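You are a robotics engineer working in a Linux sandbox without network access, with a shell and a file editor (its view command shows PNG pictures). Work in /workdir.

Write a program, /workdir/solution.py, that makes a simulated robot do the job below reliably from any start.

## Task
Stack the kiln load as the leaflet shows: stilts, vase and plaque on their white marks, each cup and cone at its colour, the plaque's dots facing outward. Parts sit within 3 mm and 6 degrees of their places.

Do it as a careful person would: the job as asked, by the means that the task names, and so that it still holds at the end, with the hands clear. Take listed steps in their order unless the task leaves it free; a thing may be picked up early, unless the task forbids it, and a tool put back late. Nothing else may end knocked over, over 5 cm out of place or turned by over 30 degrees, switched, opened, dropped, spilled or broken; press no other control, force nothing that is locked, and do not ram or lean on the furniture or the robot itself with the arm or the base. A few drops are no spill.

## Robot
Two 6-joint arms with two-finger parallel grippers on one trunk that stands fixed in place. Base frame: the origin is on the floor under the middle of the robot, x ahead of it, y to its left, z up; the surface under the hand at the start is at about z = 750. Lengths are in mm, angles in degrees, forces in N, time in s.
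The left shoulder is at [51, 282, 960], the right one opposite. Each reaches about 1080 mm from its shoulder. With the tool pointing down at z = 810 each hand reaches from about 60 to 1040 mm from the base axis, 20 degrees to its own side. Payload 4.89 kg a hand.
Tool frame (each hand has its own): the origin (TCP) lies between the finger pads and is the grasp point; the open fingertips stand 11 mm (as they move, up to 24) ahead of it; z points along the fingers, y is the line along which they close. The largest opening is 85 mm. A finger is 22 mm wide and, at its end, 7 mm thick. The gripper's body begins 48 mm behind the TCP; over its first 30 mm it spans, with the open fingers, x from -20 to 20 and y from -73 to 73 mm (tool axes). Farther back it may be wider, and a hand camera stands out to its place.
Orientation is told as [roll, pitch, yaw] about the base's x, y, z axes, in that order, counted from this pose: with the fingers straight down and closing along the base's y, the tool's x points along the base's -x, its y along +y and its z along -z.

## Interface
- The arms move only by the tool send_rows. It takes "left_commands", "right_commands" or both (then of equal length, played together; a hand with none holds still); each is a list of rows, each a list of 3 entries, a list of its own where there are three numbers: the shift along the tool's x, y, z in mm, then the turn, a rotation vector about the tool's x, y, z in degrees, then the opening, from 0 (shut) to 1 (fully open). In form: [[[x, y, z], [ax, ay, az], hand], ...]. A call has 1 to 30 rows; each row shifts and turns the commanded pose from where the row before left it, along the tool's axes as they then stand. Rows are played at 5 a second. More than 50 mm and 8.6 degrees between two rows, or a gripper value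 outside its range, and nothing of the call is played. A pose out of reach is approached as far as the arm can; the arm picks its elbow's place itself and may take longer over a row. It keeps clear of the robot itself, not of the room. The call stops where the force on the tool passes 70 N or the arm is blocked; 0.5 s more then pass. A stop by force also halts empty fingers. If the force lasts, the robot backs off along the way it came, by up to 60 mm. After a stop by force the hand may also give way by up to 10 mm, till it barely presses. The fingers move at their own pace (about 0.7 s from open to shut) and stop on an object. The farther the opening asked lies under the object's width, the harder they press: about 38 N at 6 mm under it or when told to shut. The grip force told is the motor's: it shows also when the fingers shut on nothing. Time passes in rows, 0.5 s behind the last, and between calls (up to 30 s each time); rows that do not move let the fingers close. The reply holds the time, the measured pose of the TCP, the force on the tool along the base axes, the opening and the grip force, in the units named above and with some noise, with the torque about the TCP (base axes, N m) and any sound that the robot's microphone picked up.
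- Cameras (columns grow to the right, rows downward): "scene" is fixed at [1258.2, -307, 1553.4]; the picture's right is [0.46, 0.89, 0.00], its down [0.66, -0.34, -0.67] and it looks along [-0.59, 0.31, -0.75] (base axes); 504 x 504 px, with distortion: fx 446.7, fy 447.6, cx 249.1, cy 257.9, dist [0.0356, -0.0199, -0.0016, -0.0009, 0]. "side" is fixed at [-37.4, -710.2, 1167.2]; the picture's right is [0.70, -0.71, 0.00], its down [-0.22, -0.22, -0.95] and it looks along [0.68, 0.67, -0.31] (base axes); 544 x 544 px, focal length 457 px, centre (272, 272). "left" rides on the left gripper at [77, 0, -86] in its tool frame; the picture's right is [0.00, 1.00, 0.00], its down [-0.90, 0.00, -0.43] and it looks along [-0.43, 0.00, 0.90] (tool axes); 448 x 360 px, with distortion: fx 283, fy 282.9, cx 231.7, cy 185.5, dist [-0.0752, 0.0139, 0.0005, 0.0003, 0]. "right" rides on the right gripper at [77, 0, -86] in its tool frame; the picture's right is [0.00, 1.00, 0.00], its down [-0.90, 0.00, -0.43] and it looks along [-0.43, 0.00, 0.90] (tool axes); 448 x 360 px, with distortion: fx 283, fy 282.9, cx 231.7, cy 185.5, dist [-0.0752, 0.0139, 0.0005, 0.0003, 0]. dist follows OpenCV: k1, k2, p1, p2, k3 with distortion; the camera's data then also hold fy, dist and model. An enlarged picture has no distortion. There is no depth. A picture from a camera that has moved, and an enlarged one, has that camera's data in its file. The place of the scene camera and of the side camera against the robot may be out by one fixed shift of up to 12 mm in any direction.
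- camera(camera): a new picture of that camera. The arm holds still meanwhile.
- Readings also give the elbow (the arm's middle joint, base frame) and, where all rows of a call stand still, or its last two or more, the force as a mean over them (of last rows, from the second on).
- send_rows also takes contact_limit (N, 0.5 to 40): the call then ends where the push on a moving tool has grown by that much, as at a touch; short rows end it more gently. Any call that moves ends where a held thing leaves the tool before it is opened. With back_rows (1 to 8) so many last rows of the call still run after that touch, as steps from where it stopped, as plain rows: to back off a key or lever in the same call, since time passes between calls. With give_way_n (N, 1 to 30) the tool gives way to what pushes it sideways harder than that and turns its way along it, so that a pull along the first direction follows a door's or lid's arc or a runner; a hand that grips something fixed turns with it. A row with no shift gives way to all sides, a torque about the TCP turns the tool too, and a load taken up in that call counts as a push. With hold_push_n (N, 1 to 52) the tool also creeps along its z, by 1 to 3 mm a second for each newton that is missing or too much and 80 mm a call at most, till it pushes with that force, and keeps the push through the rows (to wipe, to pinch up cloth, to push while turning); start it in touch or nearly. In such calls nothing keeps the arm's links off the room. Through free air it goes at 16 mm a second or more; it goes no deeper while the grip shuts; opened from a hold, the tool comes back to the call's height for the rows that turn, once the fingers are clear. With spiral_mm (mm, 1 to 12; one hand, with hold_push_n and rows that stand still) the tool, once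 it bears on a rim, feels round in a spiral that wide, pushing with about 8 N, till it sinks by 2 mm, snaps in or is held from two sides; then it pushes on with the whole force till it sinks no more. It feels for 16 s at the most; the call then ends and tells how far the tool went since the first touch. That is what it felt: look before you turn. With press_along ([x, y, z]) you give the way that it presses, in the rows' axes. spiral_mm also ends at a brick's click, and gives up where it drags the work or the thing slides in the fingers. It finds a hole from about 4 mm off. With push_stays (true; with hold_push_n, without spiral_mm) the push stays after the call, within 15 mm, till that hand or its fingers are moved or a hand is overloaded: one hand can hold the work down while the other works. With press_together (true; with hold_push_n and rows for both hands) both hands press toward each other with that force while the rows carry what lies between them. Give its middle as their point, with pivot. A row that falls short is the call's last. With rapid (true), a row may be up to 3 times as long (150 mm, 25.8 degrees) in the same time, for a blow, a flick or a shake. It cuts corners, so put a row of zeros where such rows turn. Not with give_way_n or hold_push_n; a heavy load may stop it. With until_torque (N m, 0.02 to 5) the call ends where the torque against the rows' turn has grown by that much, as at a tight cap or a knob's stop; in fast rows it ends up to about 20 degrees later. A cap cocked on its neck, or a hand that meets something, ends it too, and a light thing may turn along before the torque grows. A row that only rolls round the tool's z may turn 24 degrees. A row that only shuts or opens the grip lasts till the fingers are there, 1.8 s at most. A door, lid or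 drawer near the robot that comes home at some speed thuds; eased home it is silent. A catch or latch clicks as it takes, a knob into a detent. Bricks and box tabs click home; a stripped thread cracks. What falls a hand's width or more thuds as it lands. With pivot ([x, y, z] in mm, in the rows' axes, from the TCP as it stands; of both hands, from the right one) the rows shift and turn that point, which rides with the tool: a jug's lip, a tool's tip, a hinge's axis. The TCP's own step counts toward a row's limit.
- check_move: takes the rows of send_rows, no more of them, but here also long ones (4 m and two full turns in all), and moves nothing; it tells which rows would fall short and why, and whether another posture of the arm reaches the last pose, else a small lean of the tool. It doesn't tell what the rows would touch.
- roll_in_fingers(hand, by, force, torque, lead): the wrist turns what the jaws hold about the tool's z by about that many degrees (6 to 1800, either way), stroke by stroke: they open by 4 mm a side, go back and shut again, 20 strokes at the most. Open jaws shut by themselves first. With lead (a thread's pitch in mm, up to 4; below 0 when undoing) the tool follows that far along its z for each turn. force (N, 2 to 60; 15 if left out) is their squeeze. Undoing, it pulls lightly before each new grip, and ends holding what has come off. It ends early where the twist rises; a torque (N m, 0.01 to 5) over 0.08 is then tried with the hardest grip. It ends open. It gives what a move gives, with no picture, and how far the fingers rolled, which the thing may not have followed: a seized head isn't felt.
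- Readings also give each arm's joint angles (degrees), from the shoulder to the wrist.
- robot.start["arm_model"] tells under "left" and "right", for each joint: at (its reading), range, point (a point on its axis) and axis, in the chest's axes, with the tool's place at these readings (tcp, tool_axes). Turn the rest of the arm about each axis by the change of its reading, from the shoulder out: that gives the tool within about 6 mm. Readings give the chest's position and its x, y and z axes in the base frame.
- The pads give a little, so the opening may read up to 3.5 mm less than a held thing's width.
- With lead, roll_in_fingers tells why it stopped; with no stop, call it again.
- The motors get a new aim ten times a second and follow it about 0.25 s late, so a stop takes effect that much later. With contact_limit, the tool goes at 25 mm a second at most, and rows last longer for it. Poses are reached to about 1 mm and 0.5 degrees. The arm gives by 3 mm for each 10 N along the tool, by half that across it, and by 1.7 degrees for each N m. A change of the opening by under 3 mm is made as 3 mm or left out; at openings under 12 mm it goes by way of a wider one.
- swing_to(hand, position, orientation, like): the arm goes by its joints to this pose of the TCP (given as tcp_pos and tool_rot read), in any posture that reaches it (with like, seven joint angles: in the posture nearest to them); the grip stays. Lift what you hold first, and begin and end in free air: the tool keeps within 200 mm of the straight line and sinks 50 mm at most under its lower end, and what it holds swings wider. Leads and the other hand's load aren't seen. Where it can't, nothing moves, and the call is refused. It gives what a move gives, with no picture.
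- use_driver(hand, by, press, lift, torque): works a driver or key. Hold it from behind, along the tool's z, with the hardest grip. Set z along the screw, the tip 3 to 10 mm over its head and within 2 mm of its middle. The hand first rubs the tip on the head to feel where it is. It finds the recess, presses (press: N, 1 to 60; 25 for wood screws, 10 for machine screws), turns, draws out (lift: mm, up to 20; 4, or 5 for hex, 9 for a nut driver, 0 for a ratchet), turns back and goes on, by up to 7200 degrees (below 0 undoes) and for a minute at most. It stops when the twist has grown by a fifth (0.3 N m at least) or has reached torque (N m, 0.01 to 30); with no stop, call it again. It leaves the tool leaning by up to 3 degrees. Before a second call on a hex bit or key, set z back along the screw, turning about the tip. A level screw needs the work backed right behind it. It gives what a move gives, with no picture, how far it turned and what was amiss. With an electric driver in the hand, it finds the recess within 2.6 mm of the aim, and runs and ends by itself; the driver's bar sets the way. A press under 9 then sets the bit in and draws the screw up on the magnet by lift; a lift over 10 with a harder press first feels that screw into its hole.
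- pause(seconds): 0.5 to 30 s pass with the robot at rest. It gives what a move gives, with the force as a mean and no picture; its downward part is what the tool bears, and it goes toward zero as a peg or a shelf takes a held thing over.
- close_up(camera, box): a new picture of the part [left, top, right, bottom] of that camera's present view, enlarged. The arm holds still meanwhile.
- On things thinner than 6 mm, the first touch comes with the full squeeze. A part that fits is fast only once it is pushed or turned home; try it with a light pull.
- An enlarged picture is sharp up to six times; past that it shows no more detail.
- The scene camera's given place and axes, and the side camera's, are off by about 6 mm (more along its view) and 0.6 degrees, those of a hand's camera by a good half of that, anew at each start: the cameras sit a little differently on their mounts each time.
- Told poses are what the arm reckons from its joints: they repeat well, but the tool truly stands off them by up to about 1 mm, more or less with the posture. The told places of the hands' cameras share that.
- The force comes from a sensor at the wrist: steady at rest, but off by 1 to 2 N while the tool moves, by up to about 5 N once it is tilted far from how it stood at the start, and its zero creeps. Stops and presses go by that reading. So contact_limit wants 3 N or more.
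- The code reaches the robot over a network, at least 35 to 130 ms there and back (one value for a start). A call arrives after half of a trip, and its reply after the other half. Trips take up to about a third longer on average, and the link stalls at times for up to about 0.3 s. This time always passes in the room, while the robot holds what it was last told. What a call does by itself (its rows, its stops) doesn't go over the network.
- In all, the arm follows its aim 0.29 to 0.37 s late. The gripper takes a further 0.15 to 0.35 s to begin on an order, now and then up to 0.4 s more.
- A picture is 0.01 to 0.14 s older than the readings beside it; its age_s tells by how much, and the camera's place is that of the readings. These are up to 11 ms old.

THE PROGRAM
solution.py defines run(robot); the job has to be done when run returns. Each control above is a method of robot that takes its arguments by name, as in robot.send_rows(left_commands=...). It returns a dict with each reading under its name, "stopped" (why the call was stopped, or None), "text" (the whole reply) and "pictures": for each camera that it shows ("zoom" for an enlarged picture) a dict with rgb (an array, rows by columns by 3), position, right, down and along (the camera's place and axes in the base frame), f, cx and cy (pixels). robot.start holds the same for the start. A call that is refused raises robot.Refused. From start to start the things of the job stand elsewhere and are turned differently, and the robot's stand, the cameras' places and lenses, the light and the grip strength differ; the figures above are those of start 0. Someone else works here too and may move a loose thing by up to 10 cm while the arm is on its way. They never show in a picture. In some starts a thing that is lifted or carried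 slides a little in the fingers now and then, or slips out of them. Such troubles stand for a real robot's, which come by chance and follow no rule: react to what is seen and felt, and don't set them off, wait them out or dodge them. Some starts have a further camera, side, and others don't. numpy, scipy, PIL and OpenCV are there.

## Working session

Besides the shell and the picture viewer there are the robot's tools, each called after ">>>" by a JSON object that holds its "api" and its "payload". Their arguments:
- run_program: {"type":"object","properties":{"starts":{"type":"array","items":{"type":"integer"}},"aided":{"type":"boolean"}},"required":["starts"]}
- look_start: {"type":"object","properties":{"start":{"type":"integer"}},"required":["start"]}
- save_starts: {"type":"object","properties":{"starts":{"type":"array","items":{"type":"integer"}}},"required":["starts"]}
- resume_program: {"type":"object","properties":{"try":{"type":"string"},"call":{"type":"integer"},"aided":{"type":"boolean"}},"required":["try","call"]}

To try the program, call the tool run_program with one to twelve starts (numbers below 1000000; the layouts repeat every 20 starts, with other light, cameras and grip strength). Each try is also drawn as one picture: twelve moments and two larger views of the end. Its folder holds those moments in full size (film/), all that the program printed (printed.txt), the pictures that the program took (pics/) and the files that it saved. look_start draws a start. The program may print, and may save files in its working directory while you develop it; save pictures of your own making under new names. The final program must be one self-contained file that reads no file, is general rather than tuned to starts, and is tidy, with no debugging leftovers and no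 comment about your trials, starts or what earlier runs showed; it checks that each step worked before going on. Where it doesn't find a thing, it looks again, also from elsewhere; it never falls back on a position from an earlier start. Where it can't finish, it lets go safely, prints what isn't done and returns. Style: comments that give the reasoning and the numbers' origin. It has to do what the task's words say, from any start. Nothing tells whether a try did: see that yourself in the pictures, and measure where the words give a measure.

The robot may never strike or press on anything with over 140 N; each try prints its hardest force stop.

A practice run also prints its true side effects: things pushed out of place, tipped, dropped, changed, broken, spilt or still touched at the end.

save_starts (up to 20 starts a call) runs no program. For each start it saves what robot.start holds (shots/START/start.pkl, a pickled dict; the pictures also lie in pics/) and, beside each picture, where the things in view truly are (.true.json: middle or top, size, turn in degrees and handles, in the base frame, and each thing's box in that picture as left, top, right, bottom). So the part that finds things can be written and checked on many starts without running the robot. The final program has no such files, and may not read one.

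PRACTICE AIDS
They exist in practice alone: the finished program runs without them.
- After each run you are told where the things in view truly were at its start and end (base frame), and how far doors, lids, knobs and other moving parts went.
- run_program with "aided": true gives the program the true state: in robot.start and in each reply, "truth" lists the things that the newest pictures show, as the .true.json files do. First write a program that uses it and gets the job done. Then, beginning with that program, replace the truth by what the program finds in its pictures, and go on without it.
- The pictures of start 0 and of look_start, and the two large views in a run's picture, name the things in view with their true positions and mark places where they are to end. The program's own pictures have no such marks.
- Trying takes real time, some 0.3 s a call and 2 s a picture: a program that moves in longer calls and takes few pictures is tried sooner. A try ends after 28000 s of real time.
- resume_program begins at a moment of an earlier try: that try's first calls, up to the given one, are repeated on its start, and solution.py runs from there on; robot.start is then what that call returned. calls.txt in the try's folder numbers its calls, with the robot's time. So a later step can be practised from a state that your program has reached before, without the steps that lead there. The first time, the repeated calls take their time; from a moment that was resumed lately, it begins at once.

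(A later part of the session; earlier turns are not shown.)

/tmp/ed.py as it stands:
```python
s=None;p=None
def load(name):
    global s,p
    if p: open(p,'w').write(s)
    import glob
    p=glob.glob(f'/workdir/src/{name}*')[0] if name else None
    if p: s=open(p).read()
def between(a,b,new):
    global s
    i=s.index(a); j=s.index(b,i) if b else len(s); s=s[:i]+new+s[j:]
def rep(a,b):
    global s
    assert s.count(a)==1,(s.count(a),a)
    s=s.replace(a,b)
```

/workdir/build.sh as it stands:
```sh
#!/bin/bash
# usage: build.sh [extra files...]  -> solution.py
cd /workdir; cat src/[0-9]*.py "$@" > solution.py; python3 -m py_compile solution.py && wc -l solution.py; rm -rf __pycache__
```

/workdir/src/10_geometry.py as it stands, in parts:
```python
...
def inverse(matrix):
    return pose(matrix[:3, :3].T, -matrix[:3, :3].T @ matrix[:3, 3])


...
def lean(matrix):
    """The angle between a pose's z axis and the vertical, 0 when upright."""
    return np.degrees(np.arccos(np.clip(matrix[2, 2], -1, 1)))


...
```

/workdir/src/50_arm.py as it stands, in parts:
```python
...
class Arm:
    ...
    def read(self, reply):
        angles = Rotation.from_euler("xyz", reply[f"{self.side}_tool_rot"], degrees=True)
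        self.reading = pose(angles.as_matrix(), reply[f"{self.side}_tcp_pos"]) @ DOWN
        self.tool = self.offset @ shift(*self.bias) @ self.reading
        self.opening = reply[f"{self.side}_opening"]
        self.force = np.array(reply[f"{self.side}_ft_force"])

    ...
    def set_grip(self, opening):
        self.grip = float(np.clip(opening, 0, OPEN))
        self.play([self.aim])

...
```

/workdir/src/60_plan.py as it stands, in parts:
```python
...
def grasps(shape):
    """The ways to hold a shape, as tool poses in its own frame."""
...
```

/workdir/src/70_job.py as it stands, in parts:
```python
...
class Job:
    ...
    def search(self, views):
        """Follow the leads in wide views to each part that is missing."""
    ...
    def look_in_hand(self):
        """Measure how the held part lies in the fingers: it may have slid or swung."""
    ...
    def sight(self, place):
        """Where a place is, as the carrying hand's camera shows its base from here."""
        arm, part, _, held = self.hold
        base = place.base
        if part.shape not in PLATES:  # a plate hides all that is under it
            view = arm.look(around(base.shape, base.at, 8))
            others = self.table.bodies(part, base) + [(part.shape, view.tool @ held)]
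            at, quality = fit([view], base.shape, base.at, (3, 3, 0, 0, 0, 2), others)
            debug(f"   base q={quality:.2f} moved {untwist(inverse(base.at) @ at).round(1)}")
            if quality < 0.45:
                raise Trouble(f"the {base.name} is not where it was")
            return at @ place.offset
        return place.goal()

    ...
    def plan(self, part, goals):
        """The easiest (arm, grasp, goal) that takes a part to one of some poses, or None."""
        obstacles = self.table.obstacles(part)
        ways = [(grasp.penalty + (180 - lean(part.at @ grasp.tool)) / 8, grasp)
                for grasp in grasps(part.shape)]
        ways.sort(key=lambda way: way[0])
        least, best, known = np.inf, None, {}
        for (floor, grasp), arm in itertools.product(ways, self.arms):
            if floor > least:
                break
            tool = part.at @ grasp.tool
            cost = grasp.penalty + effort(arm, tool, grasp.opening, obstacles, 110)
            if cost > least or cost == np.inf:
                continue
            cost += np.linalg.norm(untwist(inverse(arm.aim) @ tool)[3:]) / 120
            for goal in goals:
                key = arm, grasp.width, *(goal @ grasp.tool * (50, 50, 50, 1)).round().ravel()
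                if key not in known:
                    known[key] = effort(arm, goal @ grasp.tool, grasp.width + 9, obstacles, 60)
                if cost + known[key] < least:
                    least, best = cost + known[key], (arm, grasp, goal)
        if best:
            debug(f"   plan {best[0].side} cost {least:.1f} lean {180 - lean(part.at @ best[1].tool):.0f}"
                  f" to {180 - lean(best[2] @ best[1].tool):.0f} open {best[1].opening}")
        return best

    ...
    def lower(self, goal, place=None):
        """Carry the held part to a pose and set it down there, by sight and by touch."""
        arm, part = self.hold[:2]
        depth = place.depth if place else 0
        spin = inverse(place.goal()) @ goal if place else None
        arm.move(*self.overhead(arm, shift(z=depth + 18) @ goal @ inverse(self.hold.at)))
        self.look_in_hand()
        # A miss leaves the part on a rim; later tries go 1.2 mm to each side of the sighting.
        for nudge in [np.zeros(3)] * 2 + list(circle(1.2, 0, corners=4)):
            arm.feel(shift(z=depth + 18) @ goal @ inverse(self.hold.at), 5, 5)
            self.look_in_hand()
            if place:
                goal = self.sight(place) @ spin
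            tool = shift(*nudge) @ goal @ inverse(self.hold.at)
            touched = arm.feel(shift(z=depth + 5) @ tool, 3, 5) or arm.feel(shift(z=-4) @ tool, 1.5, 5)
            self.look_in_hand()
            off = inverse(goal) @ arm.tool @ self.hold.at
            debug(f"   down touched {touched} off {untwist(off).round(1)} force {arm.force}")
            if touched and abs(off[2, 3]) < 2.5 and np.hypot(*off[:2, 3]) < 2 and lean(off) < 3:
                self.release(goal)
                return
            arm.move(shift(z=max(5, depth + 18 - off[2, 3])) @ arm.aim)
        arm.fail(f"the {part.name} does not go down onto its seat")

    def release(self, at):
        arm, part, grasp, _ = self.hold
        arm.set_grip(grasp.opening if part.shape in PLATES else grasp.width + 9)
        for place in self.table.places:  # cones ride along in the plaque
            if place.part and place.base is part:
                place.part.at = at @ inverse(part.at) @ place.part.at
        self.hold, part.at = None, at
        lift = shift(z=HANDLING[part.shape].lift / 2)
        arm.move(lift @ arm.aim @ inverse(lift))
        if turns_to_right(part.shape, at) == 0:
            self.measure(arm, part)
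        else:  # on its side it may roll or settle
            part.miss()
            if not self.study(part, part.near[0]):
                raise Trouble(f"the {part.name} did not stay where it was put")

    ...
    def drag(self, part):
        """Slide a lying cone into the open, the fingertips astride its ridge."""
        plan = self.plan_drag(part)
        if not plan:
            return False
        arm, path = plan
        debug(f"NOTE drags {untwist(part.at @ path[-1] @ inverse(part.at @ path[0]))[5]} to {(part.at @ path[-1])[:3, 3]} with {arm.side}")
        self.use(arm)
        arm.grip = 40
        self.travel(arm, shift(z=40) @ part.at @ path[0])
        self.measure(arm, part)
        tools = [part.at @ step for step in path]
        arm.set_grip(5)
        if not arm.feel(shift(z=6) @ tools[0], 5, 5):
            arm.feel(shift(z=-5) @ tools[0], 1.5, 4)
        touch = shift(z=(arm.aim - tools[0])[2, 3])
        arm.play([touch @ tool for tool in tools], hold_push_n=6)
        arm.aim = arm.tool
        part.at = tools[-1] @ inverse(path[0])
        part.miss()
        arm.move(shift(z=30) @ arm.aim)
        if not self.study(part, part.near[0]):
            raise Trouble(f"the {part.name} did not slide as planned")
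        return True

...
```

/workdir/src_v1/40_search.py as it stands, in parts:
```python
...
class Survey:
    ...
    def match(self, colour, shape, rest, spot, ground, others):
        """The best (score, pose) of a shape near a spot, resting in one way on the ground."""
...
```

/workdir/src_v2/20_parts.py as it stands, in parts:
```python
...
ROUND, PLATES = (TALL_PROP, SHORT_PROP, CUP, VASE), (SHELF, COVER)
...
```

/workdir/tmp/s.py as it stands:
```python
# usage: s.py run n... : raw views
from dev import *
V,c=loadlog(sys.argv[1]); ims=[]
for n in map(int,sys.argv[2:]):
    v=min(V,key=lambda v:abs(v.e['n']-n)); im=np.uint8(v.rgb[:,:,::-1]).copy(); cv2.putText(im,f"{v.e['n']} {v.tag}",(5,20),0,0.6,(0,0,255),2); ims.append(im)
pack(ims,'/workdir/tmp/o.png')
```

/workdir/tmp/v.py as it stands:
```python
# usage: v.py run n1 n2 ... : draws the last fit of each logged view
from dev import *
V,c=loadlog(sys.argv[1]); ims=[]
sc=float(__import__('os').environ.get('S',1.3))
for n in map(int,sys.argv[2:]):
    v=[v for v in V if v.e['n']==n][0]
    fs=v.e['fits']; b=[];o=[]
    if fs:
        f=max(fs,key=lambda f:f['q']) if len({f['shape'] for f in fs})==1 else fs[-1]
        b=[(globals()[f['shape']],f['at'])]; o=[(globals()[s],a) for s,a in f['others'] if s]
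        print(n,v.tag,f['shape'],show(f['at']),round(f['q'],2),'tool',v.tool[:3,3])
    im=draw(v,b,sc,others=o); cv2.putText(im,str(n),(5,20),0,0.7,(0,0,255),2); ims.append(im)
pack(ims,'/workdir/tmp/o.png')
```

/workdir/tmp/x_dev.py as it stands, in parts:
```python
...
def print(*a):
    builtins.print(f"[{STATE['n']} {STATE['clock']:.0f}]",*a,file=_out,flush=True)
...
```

```bash
cd /workdir; awk -F'[][ ]' '$2>=262 && $2<=315' runs/022_start1/log.txt | cut -c1-170; echo; awk -F'[][ ]' '$2>=283 && $2<=303' runs/022_start5/log.txt | cut -c1-170; echo;  awk -F'[][ ]' '$2>=275 && $2<=303' runs/022_start10/log.txt | cut -c1-170
```

```text
[266 496]    inspected shelf q=0.88 moved [-0.  -0.1]
[266 496]    inspected vase q=0.73 off 1.1 spin 0.0 [ 1.  -0.3]
[266 496]    inspected plaque q=0.87 off 0.5 spin 0.2 [0.1 0.5]
[268 500] dots ['yellow', 'pink', 'green']
[268 500] yellow cone
[268 500]    plan right cost 0.8 lean 0 to 0 open 30
[270 504]    measured yellow cone q=0.91 moved [ 1.   0.3  0.   0.   0.  -1.9]
[274 510]    gripped q=0.96 opening 14.3 force [-1.6 -0.7  1.4] moved [ 0.4 -0.2  0.   0.  -0.  -1.3]
[275 516]       TRUE yellow witness cone [605.0, 129.0, 943.0] yaw -89.0 tilt 0
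[276 516]    in hand q=0.93 rival 0.93 open 14.0 change [-0.  -0.   0.   0.  -0.3  0.1]
[277 518]       TRUE yellow witness cone [605.0, 129.0, 925.0] yaw -89.0 tilt 0
[278 518]    in hand q=0.94 rival 0.93 open 14.0 change [-0. -0. -0.  0. -0. -0.]
[279 518]    base q=0.81 moved [-0.3 -0.1  0.   0.   0.  -0.1]
[280 520]       TRUE yellow witness cone [605.0, 129.0, 913.0] yaw -89.0 tilt 0
[281 524]       TRUE yellow witness cone [606.0, 129.0, 897.0] yaw -89.0 tilt 0
[282 524]    in hand q=0.93 rival 0.95 open 14.0 change [-1.1 -0.9  3.1  1.5  5.   4.2]
[282 524]    down touched True off [-2.3 -0.1 -3.5  3.5  4.1 -4.1] force [-1.3  0.1  1.8]
[283 526]       TRUE yellow witness cone [605.0, 130.0, 928.0] yaw -89.0 tilt 0
[284 527]       TRUE yellow witness cone [605.0, 128.0, 928.0] yaw -85.0 tilt 5
[285 527]    in hand q=0.79 rival 0.86 open 14.0 change [ 0.   0.4 -1.  -0.8 -4.   1.9]
[286 527]    base q=0.69 moved [ 0.2  0.3  0.   0.   0.  -0.2]
[287 529]       TRUE yellow witness cone [606.0, 127.0, 915.0] yaw -83.0 tilt 1
[288 532]       TRUE yellow witness cone [605.0, 128.0, 905.0] yaw -83.0 tilt 1
[289 532]    in hand q=0.93 rival 0.91 open 14.0 change [-1.2  0.2 -0.6 -0.3 -3.6 -6. ]
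[289 532]    down touched True off [ 2.7 -2.1  6.  -2.4 -2.5  5.7] force [-0.9  0.3  0.1]
[290 534]       TRUE yellow witness cone [605.0, 127.0, 927.0] yaw -83.0 tilt 1
[292 535]    in hand q=0.84 rival 0.93 open 14.0 change [-0.  -0.3  1.3  0.5  4.2 -1. ]
[293 535]    base q=0.87 moved [1.5 1.2 0.  0.  0.  2.4]
[294 537]       TRUE yellow witness cone [606.0, 124.0, 915.0] yaw -88.0 tilt 2
[295 539]       TRUE yellow witness cone [606.0, 125.0, 907.0] yaw -88.0 tilt 2
[296 539]    in hand q=0.90 rival 0.92 open 14.0 change [-0.   0.3 -1.  -0.4 -3.9  0.7]
[296 539]    down touched True off [ 0.1 -1.8  8.1 -3.  -2.7 -1.1] force [-0.5 -0.5  2. ]
[298 542]       TRUE yellow witness cone [606.0, 125.0, 927.0] yaw -87.0 tilt 3
[299 542]    in hand q=0.85 rival 0.96 open 14.0 change [ 0.  -0.3  1.2  0.5  3.8 -0.7]
[300 542]    base q=0.86 moved [1.5 1.2 0.  0.  0.  2.4]
[302 548]       TRUE yellow witness cone [605.0, 127.0, 897.0] yaw -87.0 tilt 2
[303 548]    in hand q=0.92 rival 0.92 open 14.0 change [ 0.   0.3 -1.1 -0.5 -3.8  0.5]
[303 548]    down touched False off [ 2.  -3.2 -1.9 -3.1 -2.4 -0.3] force [-0.5 -0.1  1.7]
[306 551]    in hand q=0.83 rival 0.95 open 14.0 change [ 0.  -0.3  1.2  0.6  3.9 -0.7]
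[306 551] NOTE rival [ 3.2  0.1 -2.3 -0.3  2.  -0.2]
[307 551]    base q=0.67 moved [2.5 1.  0.  0.  0.  2.7]
[309 557]       TRUE yellow witness cone [604.0, 127.0, 897.0] yaw -86.0 tilt 0
[310 557]    in hand q=0.92 rival 0.93 open 14.0 change [ 0.  -0.1  0.2  0.1  0.5  0.2]
[310 557]    down touched True off [ 0.6  1.  -0.3  0.4  0.3 -0.1] force [-0.3 -0.3  1.8]
[313 560]    measured yellow cone q=0.94 moved [0.7 1.2 0.  0.  0.  0.5]
[313 560]    rests off 3.7 spin 3.2 [-1.6 -3.3]
[313 560] yellow cone
[313 560]    plan left cost 0.5 lean 0 to 0 open 30

[283 523]       TRUE yellow witness cone [605.0, 128.0, 913.0] yaw -91.0 tilt 0
[284 527]       TRUE yellow witness cone [605.0, 129.0, 897.0] yaw -91.0 tilt 0
[285 527]    in hand q=0.90 rival 0.89 open 14.1 change [ 0.   0.1  0.5 -0.5  1.2 -0.1]
[285 527]    down touched True off [ 0.5  0.2 -1.   0.9 -0.8 -0.1] force [-1.1  0.1  1.2]
[288 530]    measured yellow cone q=0.96 moved [ 0.7  0.4  0.   0.   0.  -0.6]
[288 530]    rests off 0.8 spin 0.8 [-0.8 -0.2]
[288 530] pink cone
[288 530]    plan right cost 10.2 lean 10 to 10 open 30
[290 534]    measured pink cone q=0.93 moved [ 0.4 -1.7  0.   0.   0.  -2.1]
[294 540]    gripped q=0.89 opening 14.1 force [-1.2 -0.5 -0.2] moved [ 0.3  0.   0.   0.  -0.  -2.1]
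[295 545]       TRUE pink witness cone [606.0, 99.0, 986.0] yaw -88.0 tilt 0
[296 545]    in hand q=0.94 rival 0.93 open 14.1 change [-0.   0.   0.1 -0.2 -0.5 -1.2]
[297 549]       TRUE pink witness cone [606.0, 98.0, 926.0] yaw -89.0 tilt 1
[298 549]    in hand q=0.94 rival 0.93 open 14.1 change [-0. -0.  0. -0.  0.  0.]
[299 549]    base q=0.76 moved [ 0.5 -0.1  0.   0.   0.   0. ]
[300 551]       TRUE pink witness cone [606.0, 98.0, 912.0] yaw -89.0 tilt 0
[301 555]       TRUE pink witness cone [606.0, 99.0, 897.0] yaw -89.0 tilt 0
[302 555]    in hand q=0.88 rival 0.91 open 14.1 change [-1.1 -0.4  1.9  0.8  5.4  2.2]
[302 555]    down touched True off [-1.1 -0.3 -1.8  4.1  3.3 -2.3] force [-0.6 -0.4  0.8]

[276 527]    measured yellow cone q=0.94 moved [ 1.4 -1.   0.   0.   0.   1.8]
[280 534]    gripped q=0.96 opening 14.0 force [ 0.5 -0.6  0.4] moved [ 0.3 -0.4  0.  -0.   0.  -0.1]
[281 538]       TRUE yellow witness cone [654.0, 129.0, 942.0] yaw -89.0 tilt 0
[282 538]    in hand q=0.93 rival 0.92 open 14.0 change [ 0.   0.  -0.  -0.1 -0.3 -0.2]
[283 540]       TRUE yellow witness cone [655.0, 129.0, 926.0] yaw -90.0 tilt 0
[284 540]    in hand q=0.92 rival 0.94 open 14.0 change [ 0.  -0.   0.   0.   0.   0.1]
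[285 540]    base q=0.84 moved [-0.   0.2  0.   0.   0.  -0. ]
[286 543]       TRUE yellow witness cone [655.0, 130.0, 912.0] yaw -89.0 tilt 0
[287 546]       TRUE yellow witness cone [655.0, 129.0, 897.0] yaw -89.0 tilt 0
[288 546]    in hand q=0.97 rival 0.97 open 14.0 change [ 0.  -0.5  1.4  1.   3.1  2.3]
[288 546]    down touched True off [-1.   0.9 -1.3  2.1  2.4 -2.1] force [ 0.2 -0.2  1.2]
[290 549]       TRUE yellow witness cone [655.0, 129.0, 927.0] yaw -87.0 tilt 3
[291 549]    in hand q=0.89 rival 0.91 open 14.0 change [ 0.   0.2 -1.  -0.7 -3.1  1. ]
[292 549]    base q=0.79 moved [ 0.2 -0.1  0.   0.   0.  -0. ]
[294 554]       TRUE yellow witness cone [655.0, 129.0, 904.0] yaw -86.0 tilt 0
[295 554]    in hand q=0.95 rival 0.95 open 14.0 change [-0.5 -0.1  1.5  0.5  3.1 -0.9]
[295 554]    down touched True off [-1.   0.5  5.   2.3  2.   0.6] force [ 0.2 -0.7  0. ]
[298 557]    in hand q=0.90 rival 0.91 open 14.0 change [ 0.   0.2 -0.8 -0.6 -2.7  0.7]
[299 557]    base q=0.80 moved [0.9 0.3 0.  0.  0.  0.6]
[301 563]       TRUE cone plaque [656.0, 98.0, 872.0] yaw -89.0 tilt 0
[302 563]    in hand q=0.96 rival 0.96 open 14.0 change [ 0.  -0.2  0.8  0.6  2.4 -0.8]
[302 563]    down touched True off [-2.1  0.1 -1.7  1.6  1.9  0.6] force [-0.2 -0.5  1.3]
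```

```bash
cd /workdir/tmp; S=1.2 python3 v.py 022_start1 278 282 292 296
```

```text
278 look_in_hand CONE (602.73,130.24,897.79|150.3 lean 0.3) 0.94 tool [605.29 129.82 935.1 ]
282 look_in_hand CONE (603.55,131.66,868.98|150.2 lean 0.9) 0.95 tool [605.71 129.75 906.95]
292 look_in_hand CONE (603.70,125.98,899.84|151.0 lean 2.2) 0.93 tool [605.98 127.31 936.94]
296 look_in_hand CONE (603.79,126.99,879.21|151.8 lean 2.6) 0.92 tool [606.84 124.49 916.81]
```

View /workdir/tmp/o.png

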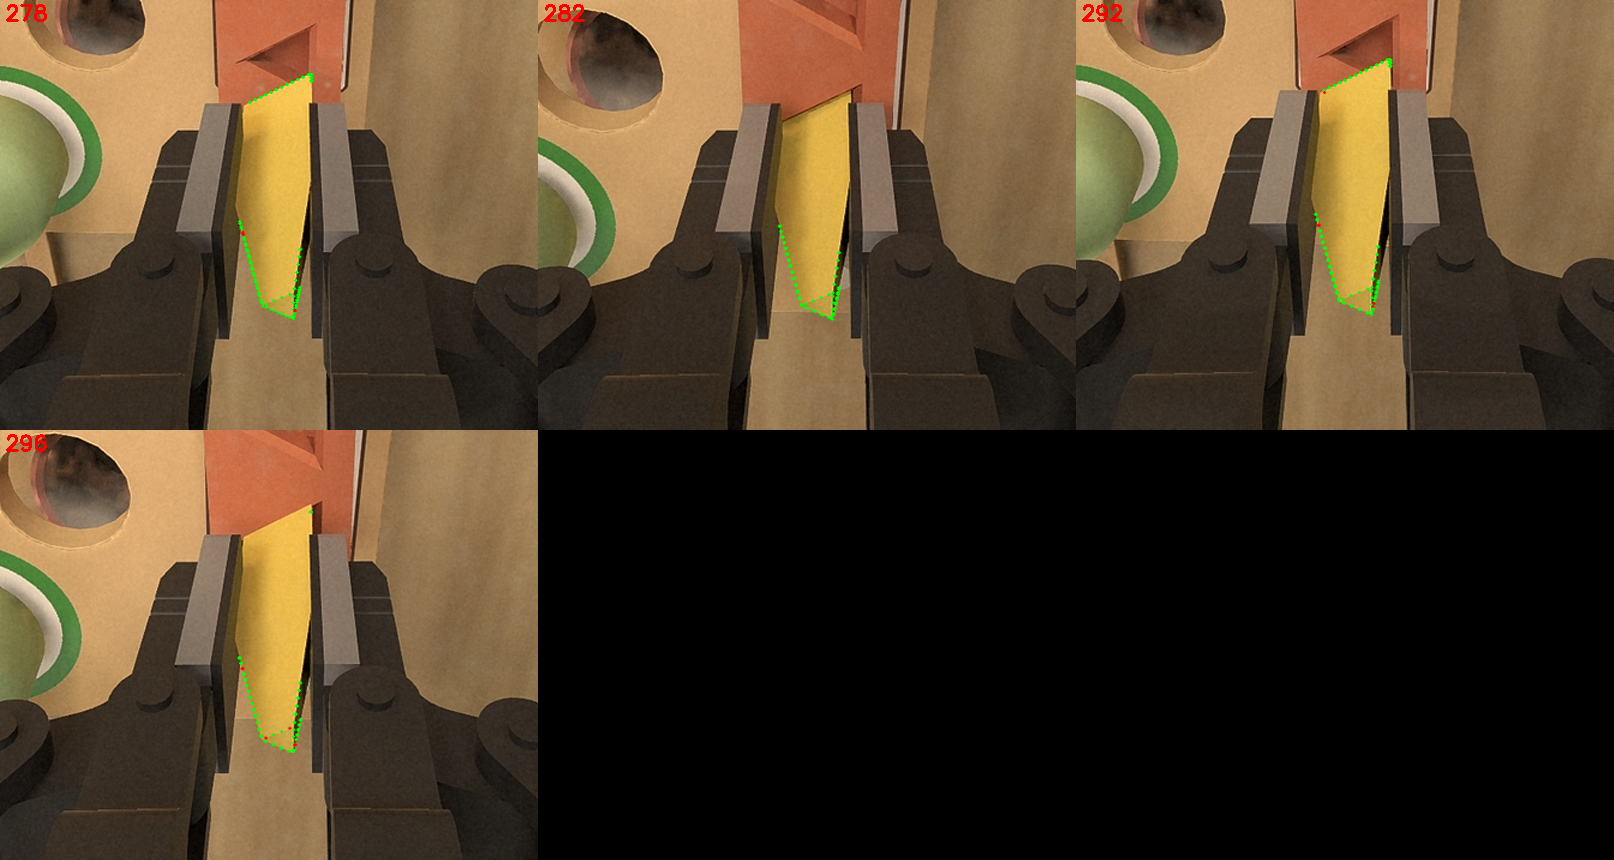

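```bash
cd /workdir; python3 - <<'E'
import re,glob,collections,numpy as np
np.set_printoptions(precision=2,suppress=True,linewidth=200)
R=collections.defaultdict(list);I=collections.defaultdict(list);D=collections.defaultdict(list);B=collections.defaultdict(list)
for f in glob.glob('runs/022*/log.txt')+glob.glob('runs/017*/log.txt'):
    name=''
    for l in open(f):
        l=l.rstrip()
        m=re.match(r'\[\d+ \d+\] (stilt|\w+ cup|\w+ prop|shelf|vase|plaque|\w+ cone|cover)$',l)
        if m: name=re.sub('(pink|blue|green|yellow) ','',m.group(1))
        v=re.findall(r'\[([-\d\. e]+)\]',l.split(']',1)[-1])
        if 'rests off' in l: R[name].append(np.array(v[0].split(),float))
        if 'down touched True' in l: D[name].append(np.array(v[0].split(),float))
        if 'base q' in l: B[name].append(np.array(v[0].split(),float)[[0,1,5]])
        m=re.search(r'inspected (.*) q=.* off',l)
        if m: I[re.sub('(pink|blue|green|yellow) ','',m.group(1))].append(np.array(v[0].split(),float))
for k in R:
    print(k,len(R[k]),'rests',np.median(R[k],0),np.std(R[k],0),'insp',np.median(I[k],0) if I[k] else '',np.std(I[k],0) if I[k] else '','down',np.median(D[k],0)[:3],'base',np.median(B[k],0) if B[k] else '')
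E
awk -F'[][ ]' '$2>=283 && $2<=322' runs/022_start4/log.txt | cut -c1-150
```

```text
stilt 28 rests [0. 0.] [0.38 0.35] insp [-0.3 -0.1] [0.4  0.67] down [0.  0.1 0. ] base [ 0.    0.   -0.05]
cup 27 rests [0.2 0. ] [0.42 0.37] insp [ 0.  -0.4] [0.48 0.36] down [ 0.1  -0.05 -0.1 ] base [-0.2  0.   0. ]
tall prop 39 rests [0.2 0.1] [0.53 0.45] insp [ 0.15 -0.25] [0.4  0.37] down [ 0.  -0.1 -0.1] base [-0.1  0.1  0. ]
shelf 12 rests [ 0.05 -0.1 ] [0.35 0.31] insp   down [0.05 0.15 0.2 ] base 
vase 12 rests [0.3 0.1] [0.37 0.43] insp [ 0.3 -0.2] [0.42 0.24] down [ 0.05 -0.15  0.1 ] base [-0.2  0.   0. ]
plaque 18 rests [ 0.6  -0.15] [0.75 0.49] insp [ 0.4 -0.3] [0.68 0.98] down [-0.1  0.   0.1] base [0.1  0.25 0.  ]
cone 35 rests [-0.1 -0.3] [1.06 1.28] insp [-0.1  0. ] [0.35 0.41] down [-0.2  0.  -0.2] base [0.05 0.3  0.  ]
short prop 27 rests [0.2 0.1] [0.42 0.53] insp [0.1 0.1] [0.38 0.43] down [ 0.2 -0.1 -0.1] base [0.1 0.  0. ]
cover 9 rests [-0.1 -0.2] [0.28 0.43] insp   down [0.  0.  0.1] base 
[284 540]    measured plaque q=0.93 moved [   0.1   -0.4    0.    -0.    -0.  -179.9]
[284 540]    plan right cost 1.6 lean 0 to 0 open 44
[286 542]    measured plaque q=0.92 moved [-0.   0.2  0.   0.   0.   0. ]
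[290 548]    gripped q=0.89 opening 29.9 force [ 0.3  0.4 -0.1] moved [-0.2 -0.4  0.   0.   0.   0.3]
[291 552]       TRUE cone plaque [604.0, 1.0, 914.0] yaw -90.0 tilt 0
[292 552]    in hand q=0.82 rival 0.83 open 29.9 change [-0.   0.  -0.2  0.1 -0.   0. ]
[293 554]       TRUE cone plaque [604.0, 0.0, 891.0] yaw -90.0 tilt 0
[294 554]    in hand q=0.87 rival 0.87 open 29.9 change [ 0.  -0.   0.  -0.1  0.  -0. ]
[295 554]    base q=0.93 moved [0.1 0.3 0.  0.  0.  0.1]
[296 557]       TRUE cone plaque [604.0, 0.0, 877.0] yaw -90.0 tilt 0
[297 559]       TRUE cone plaque [604.0, 0.0, 872.0] yaw -90.0 tilt 0
[298 559]    in hand q=0.82 rival 0.82 open 29.9 change [ 0.  -0.  -0.1 -0.1  0.2 -0. ]
[298 559]    down touched True off [-0.1 -0.   0.4  0.1 -0.1 -0.2] force [-0.1  1.   0.4]
[299 561]       TRUE cone plaque [607.0, 0.0, 872.0] yaw -90.0 tilt 0
[301 563]    measured plaque q=0.89 moved [ 0.   2.1  0.   0.   0.  -0.2]
[301 563]    rests off 2.4 spin 0.2 [ 2.4 -0.2]
[301 563] plaque
[301 563]    plan right cost 1.4 lean 0 to 0 open 44
[303 564]    measured plaque q=0.88 moved [-0.3  0.1  0.   0.   0.  -0. ]
[307 570]    gripped q=0.84 opening 29.9 force [0.2 0.1 0.7] moved [ 0.2 -0.4  0.  -0.   0.  -0.3]
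[308 572]       TRUE cone plaque [604.0, 0.0, 907.0] yaw -90.0 tilt 0
[309 572]    in hand q=0.83 rival 0.84 open 29.9 change [-0.   0.   0.1 -0.1 -0.1 -0. ]
[311 574]    in hand q=0.86 rival 0.86 open 29.9 change [-0.   0.   0.   0.1  0.   0. ]
[312 574]    base q=0.92 moved [-0.1  0.4  0.   0.   0.   0. ]
[315 579]    in hand q=0.84 rival 0.85 open 29.9 change [ 0.  -0.  -0.1 -0.1  0.1  0. ]
[315 579]    down touched True off [ 0.3  0.7 -0.   0.1  0.1  0. ] force [0.  0.4 1.1]
[318 583]    measured plaque q=0.89 moved [ 0.3  1.2  0.   0.   0.  -0.1]
[318 583]    rests off 1.6 spin 0.0 [ 1.6 -0.2]
```

```bash
cd /workdir; awk -F'[][ ]' '$2>=549 && $2<=557' runs/022_start4/log.txt | cut -c1-170; awk -F'[][ ]' '$2>=594 && $2<=602' runs/022_start4/log.txt | cut -c1-170; sed -n 549,557p runs/022_start4/calls.txt | tr '\n' ';'; cd tmp; python3 s.py 022_start4 545 551 592 596
```

```text
[549 1044] NOTE studied pink cone q=0.78 like 1.00 middle [ 546.9 -301.8  769.6] lean 89
[549 1044] pink cone
[549 1044]    plan right cost 27.9 lean 34 to 55 open 26
[551 1051]    measured pink cone q=0.92 moved [ 0.2 -0.   0.6 -0.   0.5  0. ]
[555 1059]       TRUE pink witness cone [550.0, -297.0, 768.0] yaw 154.0 tilt 105
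[556 1061]       TRUE pink witness cone [551.0, -295.0, 766.0] yaw 177.0 tilt 90
[556 1061] TROUBLE Looking again, because the fingers closed to 3 mm at the pink cone.
[594 1125] NOTE studied pink cone q=0.87 like 1.00 middle [ 548.6 -295.5  769.9] lean 90
[594 1125] pink cone
[594 1125]    plan right cost 21.0 lean 35 to 55 open 26
[596 1136]    measured pink cone q=0.95 moved [ 0.1 -0.   1.8  0.  -0.1 -0. ]
[600 1144]       TRUE pink witness cone [550.0, -291.0, 767.0] yaw 162.0 tilt 100
[601 1146]       TRUE pink witness cone [550.0, -290.0, 766.0] yaw 179.0 tilt 90
[601 1146] TROUBLE Looking again, because the fingers closed to 4 mm at the pink cone.
549 1043.7 s close_up;550 1050.8 s send_rows;551 1050.9 s close_up;552 1052.7 s send_rows;553 1055.5 s send_rows;554 1057.2 s send_rows;555 1058.8 s send_rows;556 1060.9 s send_rows;557 1066.5 s send_rows;
```

View /workdir/tmp/o.png

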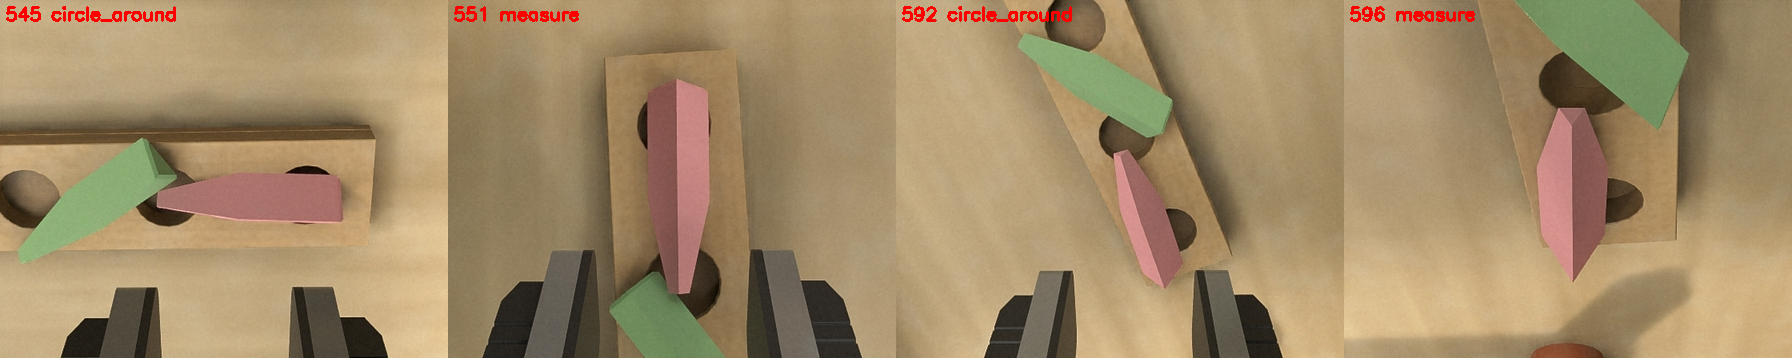

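```bash
cd /workdir; python3 - <<'E'
exec(open('/tmp/ed.py').read())
load('70')
rep("""                for grasp in grasps(part.shape)]
        ways.sort""","""                for grasp in grasps(part.shape) if not grasp.grounded or lean(part.at) > 60]
        ways.sort""")
rep("""            self.look_in_hand()
            off = inverse(goal)""","""            if part.shape in PLATES:  # on a spigot it would tip in the fingers before it is felt
                self.look_in_hand()
            off = inverse(goal)""")
rep("""        arm, part, grasp, _ = self.hold
        arm.set_grip(grasp.opening if""","""        arm, part, grasp, _ = self.hold
        # Opened in one go, the squeezed pads may flick a light part aside by 2 or 3 mm.
        arm.set_grip(max(arm.opening, grasp.width) + 1)
        arm.set_grip(grasp.opening if""")
rep("""        arm.aim = arm.tool
        part.at = tools[-1]""","""        arm.aim = arm.tool
        arm.set_grip(20)
        part.at = tools[-1]""")
rep("""            return at @ place.offset
""","""            if base is self.table.plaque:  # it is light enough to be nudged by a cone
                base.at = at
            return at @ place.offset
""")
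load(None)
E
grep -n "in hand" runs/022*/log.txt | grep -c . ; grep -h "stop:" runs/022*/log.txt | sort | uniq -c | head; grep -h -A3 "tall prop$" runs/022_start5/log.txt | head -3; cd tmp; S=1 python3 v.py 022_start5 147 181
```

```text
494
[140 263] tall prop
[140 263]    plan left cost 0.4 lean 0 to 0 open 44
[143 273]    measured tall prop q=0.79 moved [0.3 1.6 0.  0.  0.  0. ]
147 pick TALL_PROP (542.64,99.50,750.00|-0.0 lean 0.0) 0.48 tool [541.71  98.9  829.01]
181 pick TALL_PROP (738.95,486.03,750.00|-0.0 lean 0.0) 0.47 tool [738.37 485.85 828.78]
```

View /workdir/tmp/o.png

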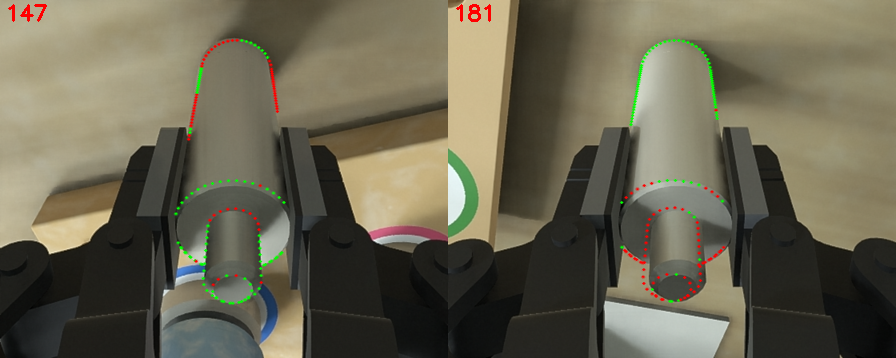

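```bash
cd /workdir; ./build.sh tmp/x_dev.py
```

```text
1848 solution.py
```

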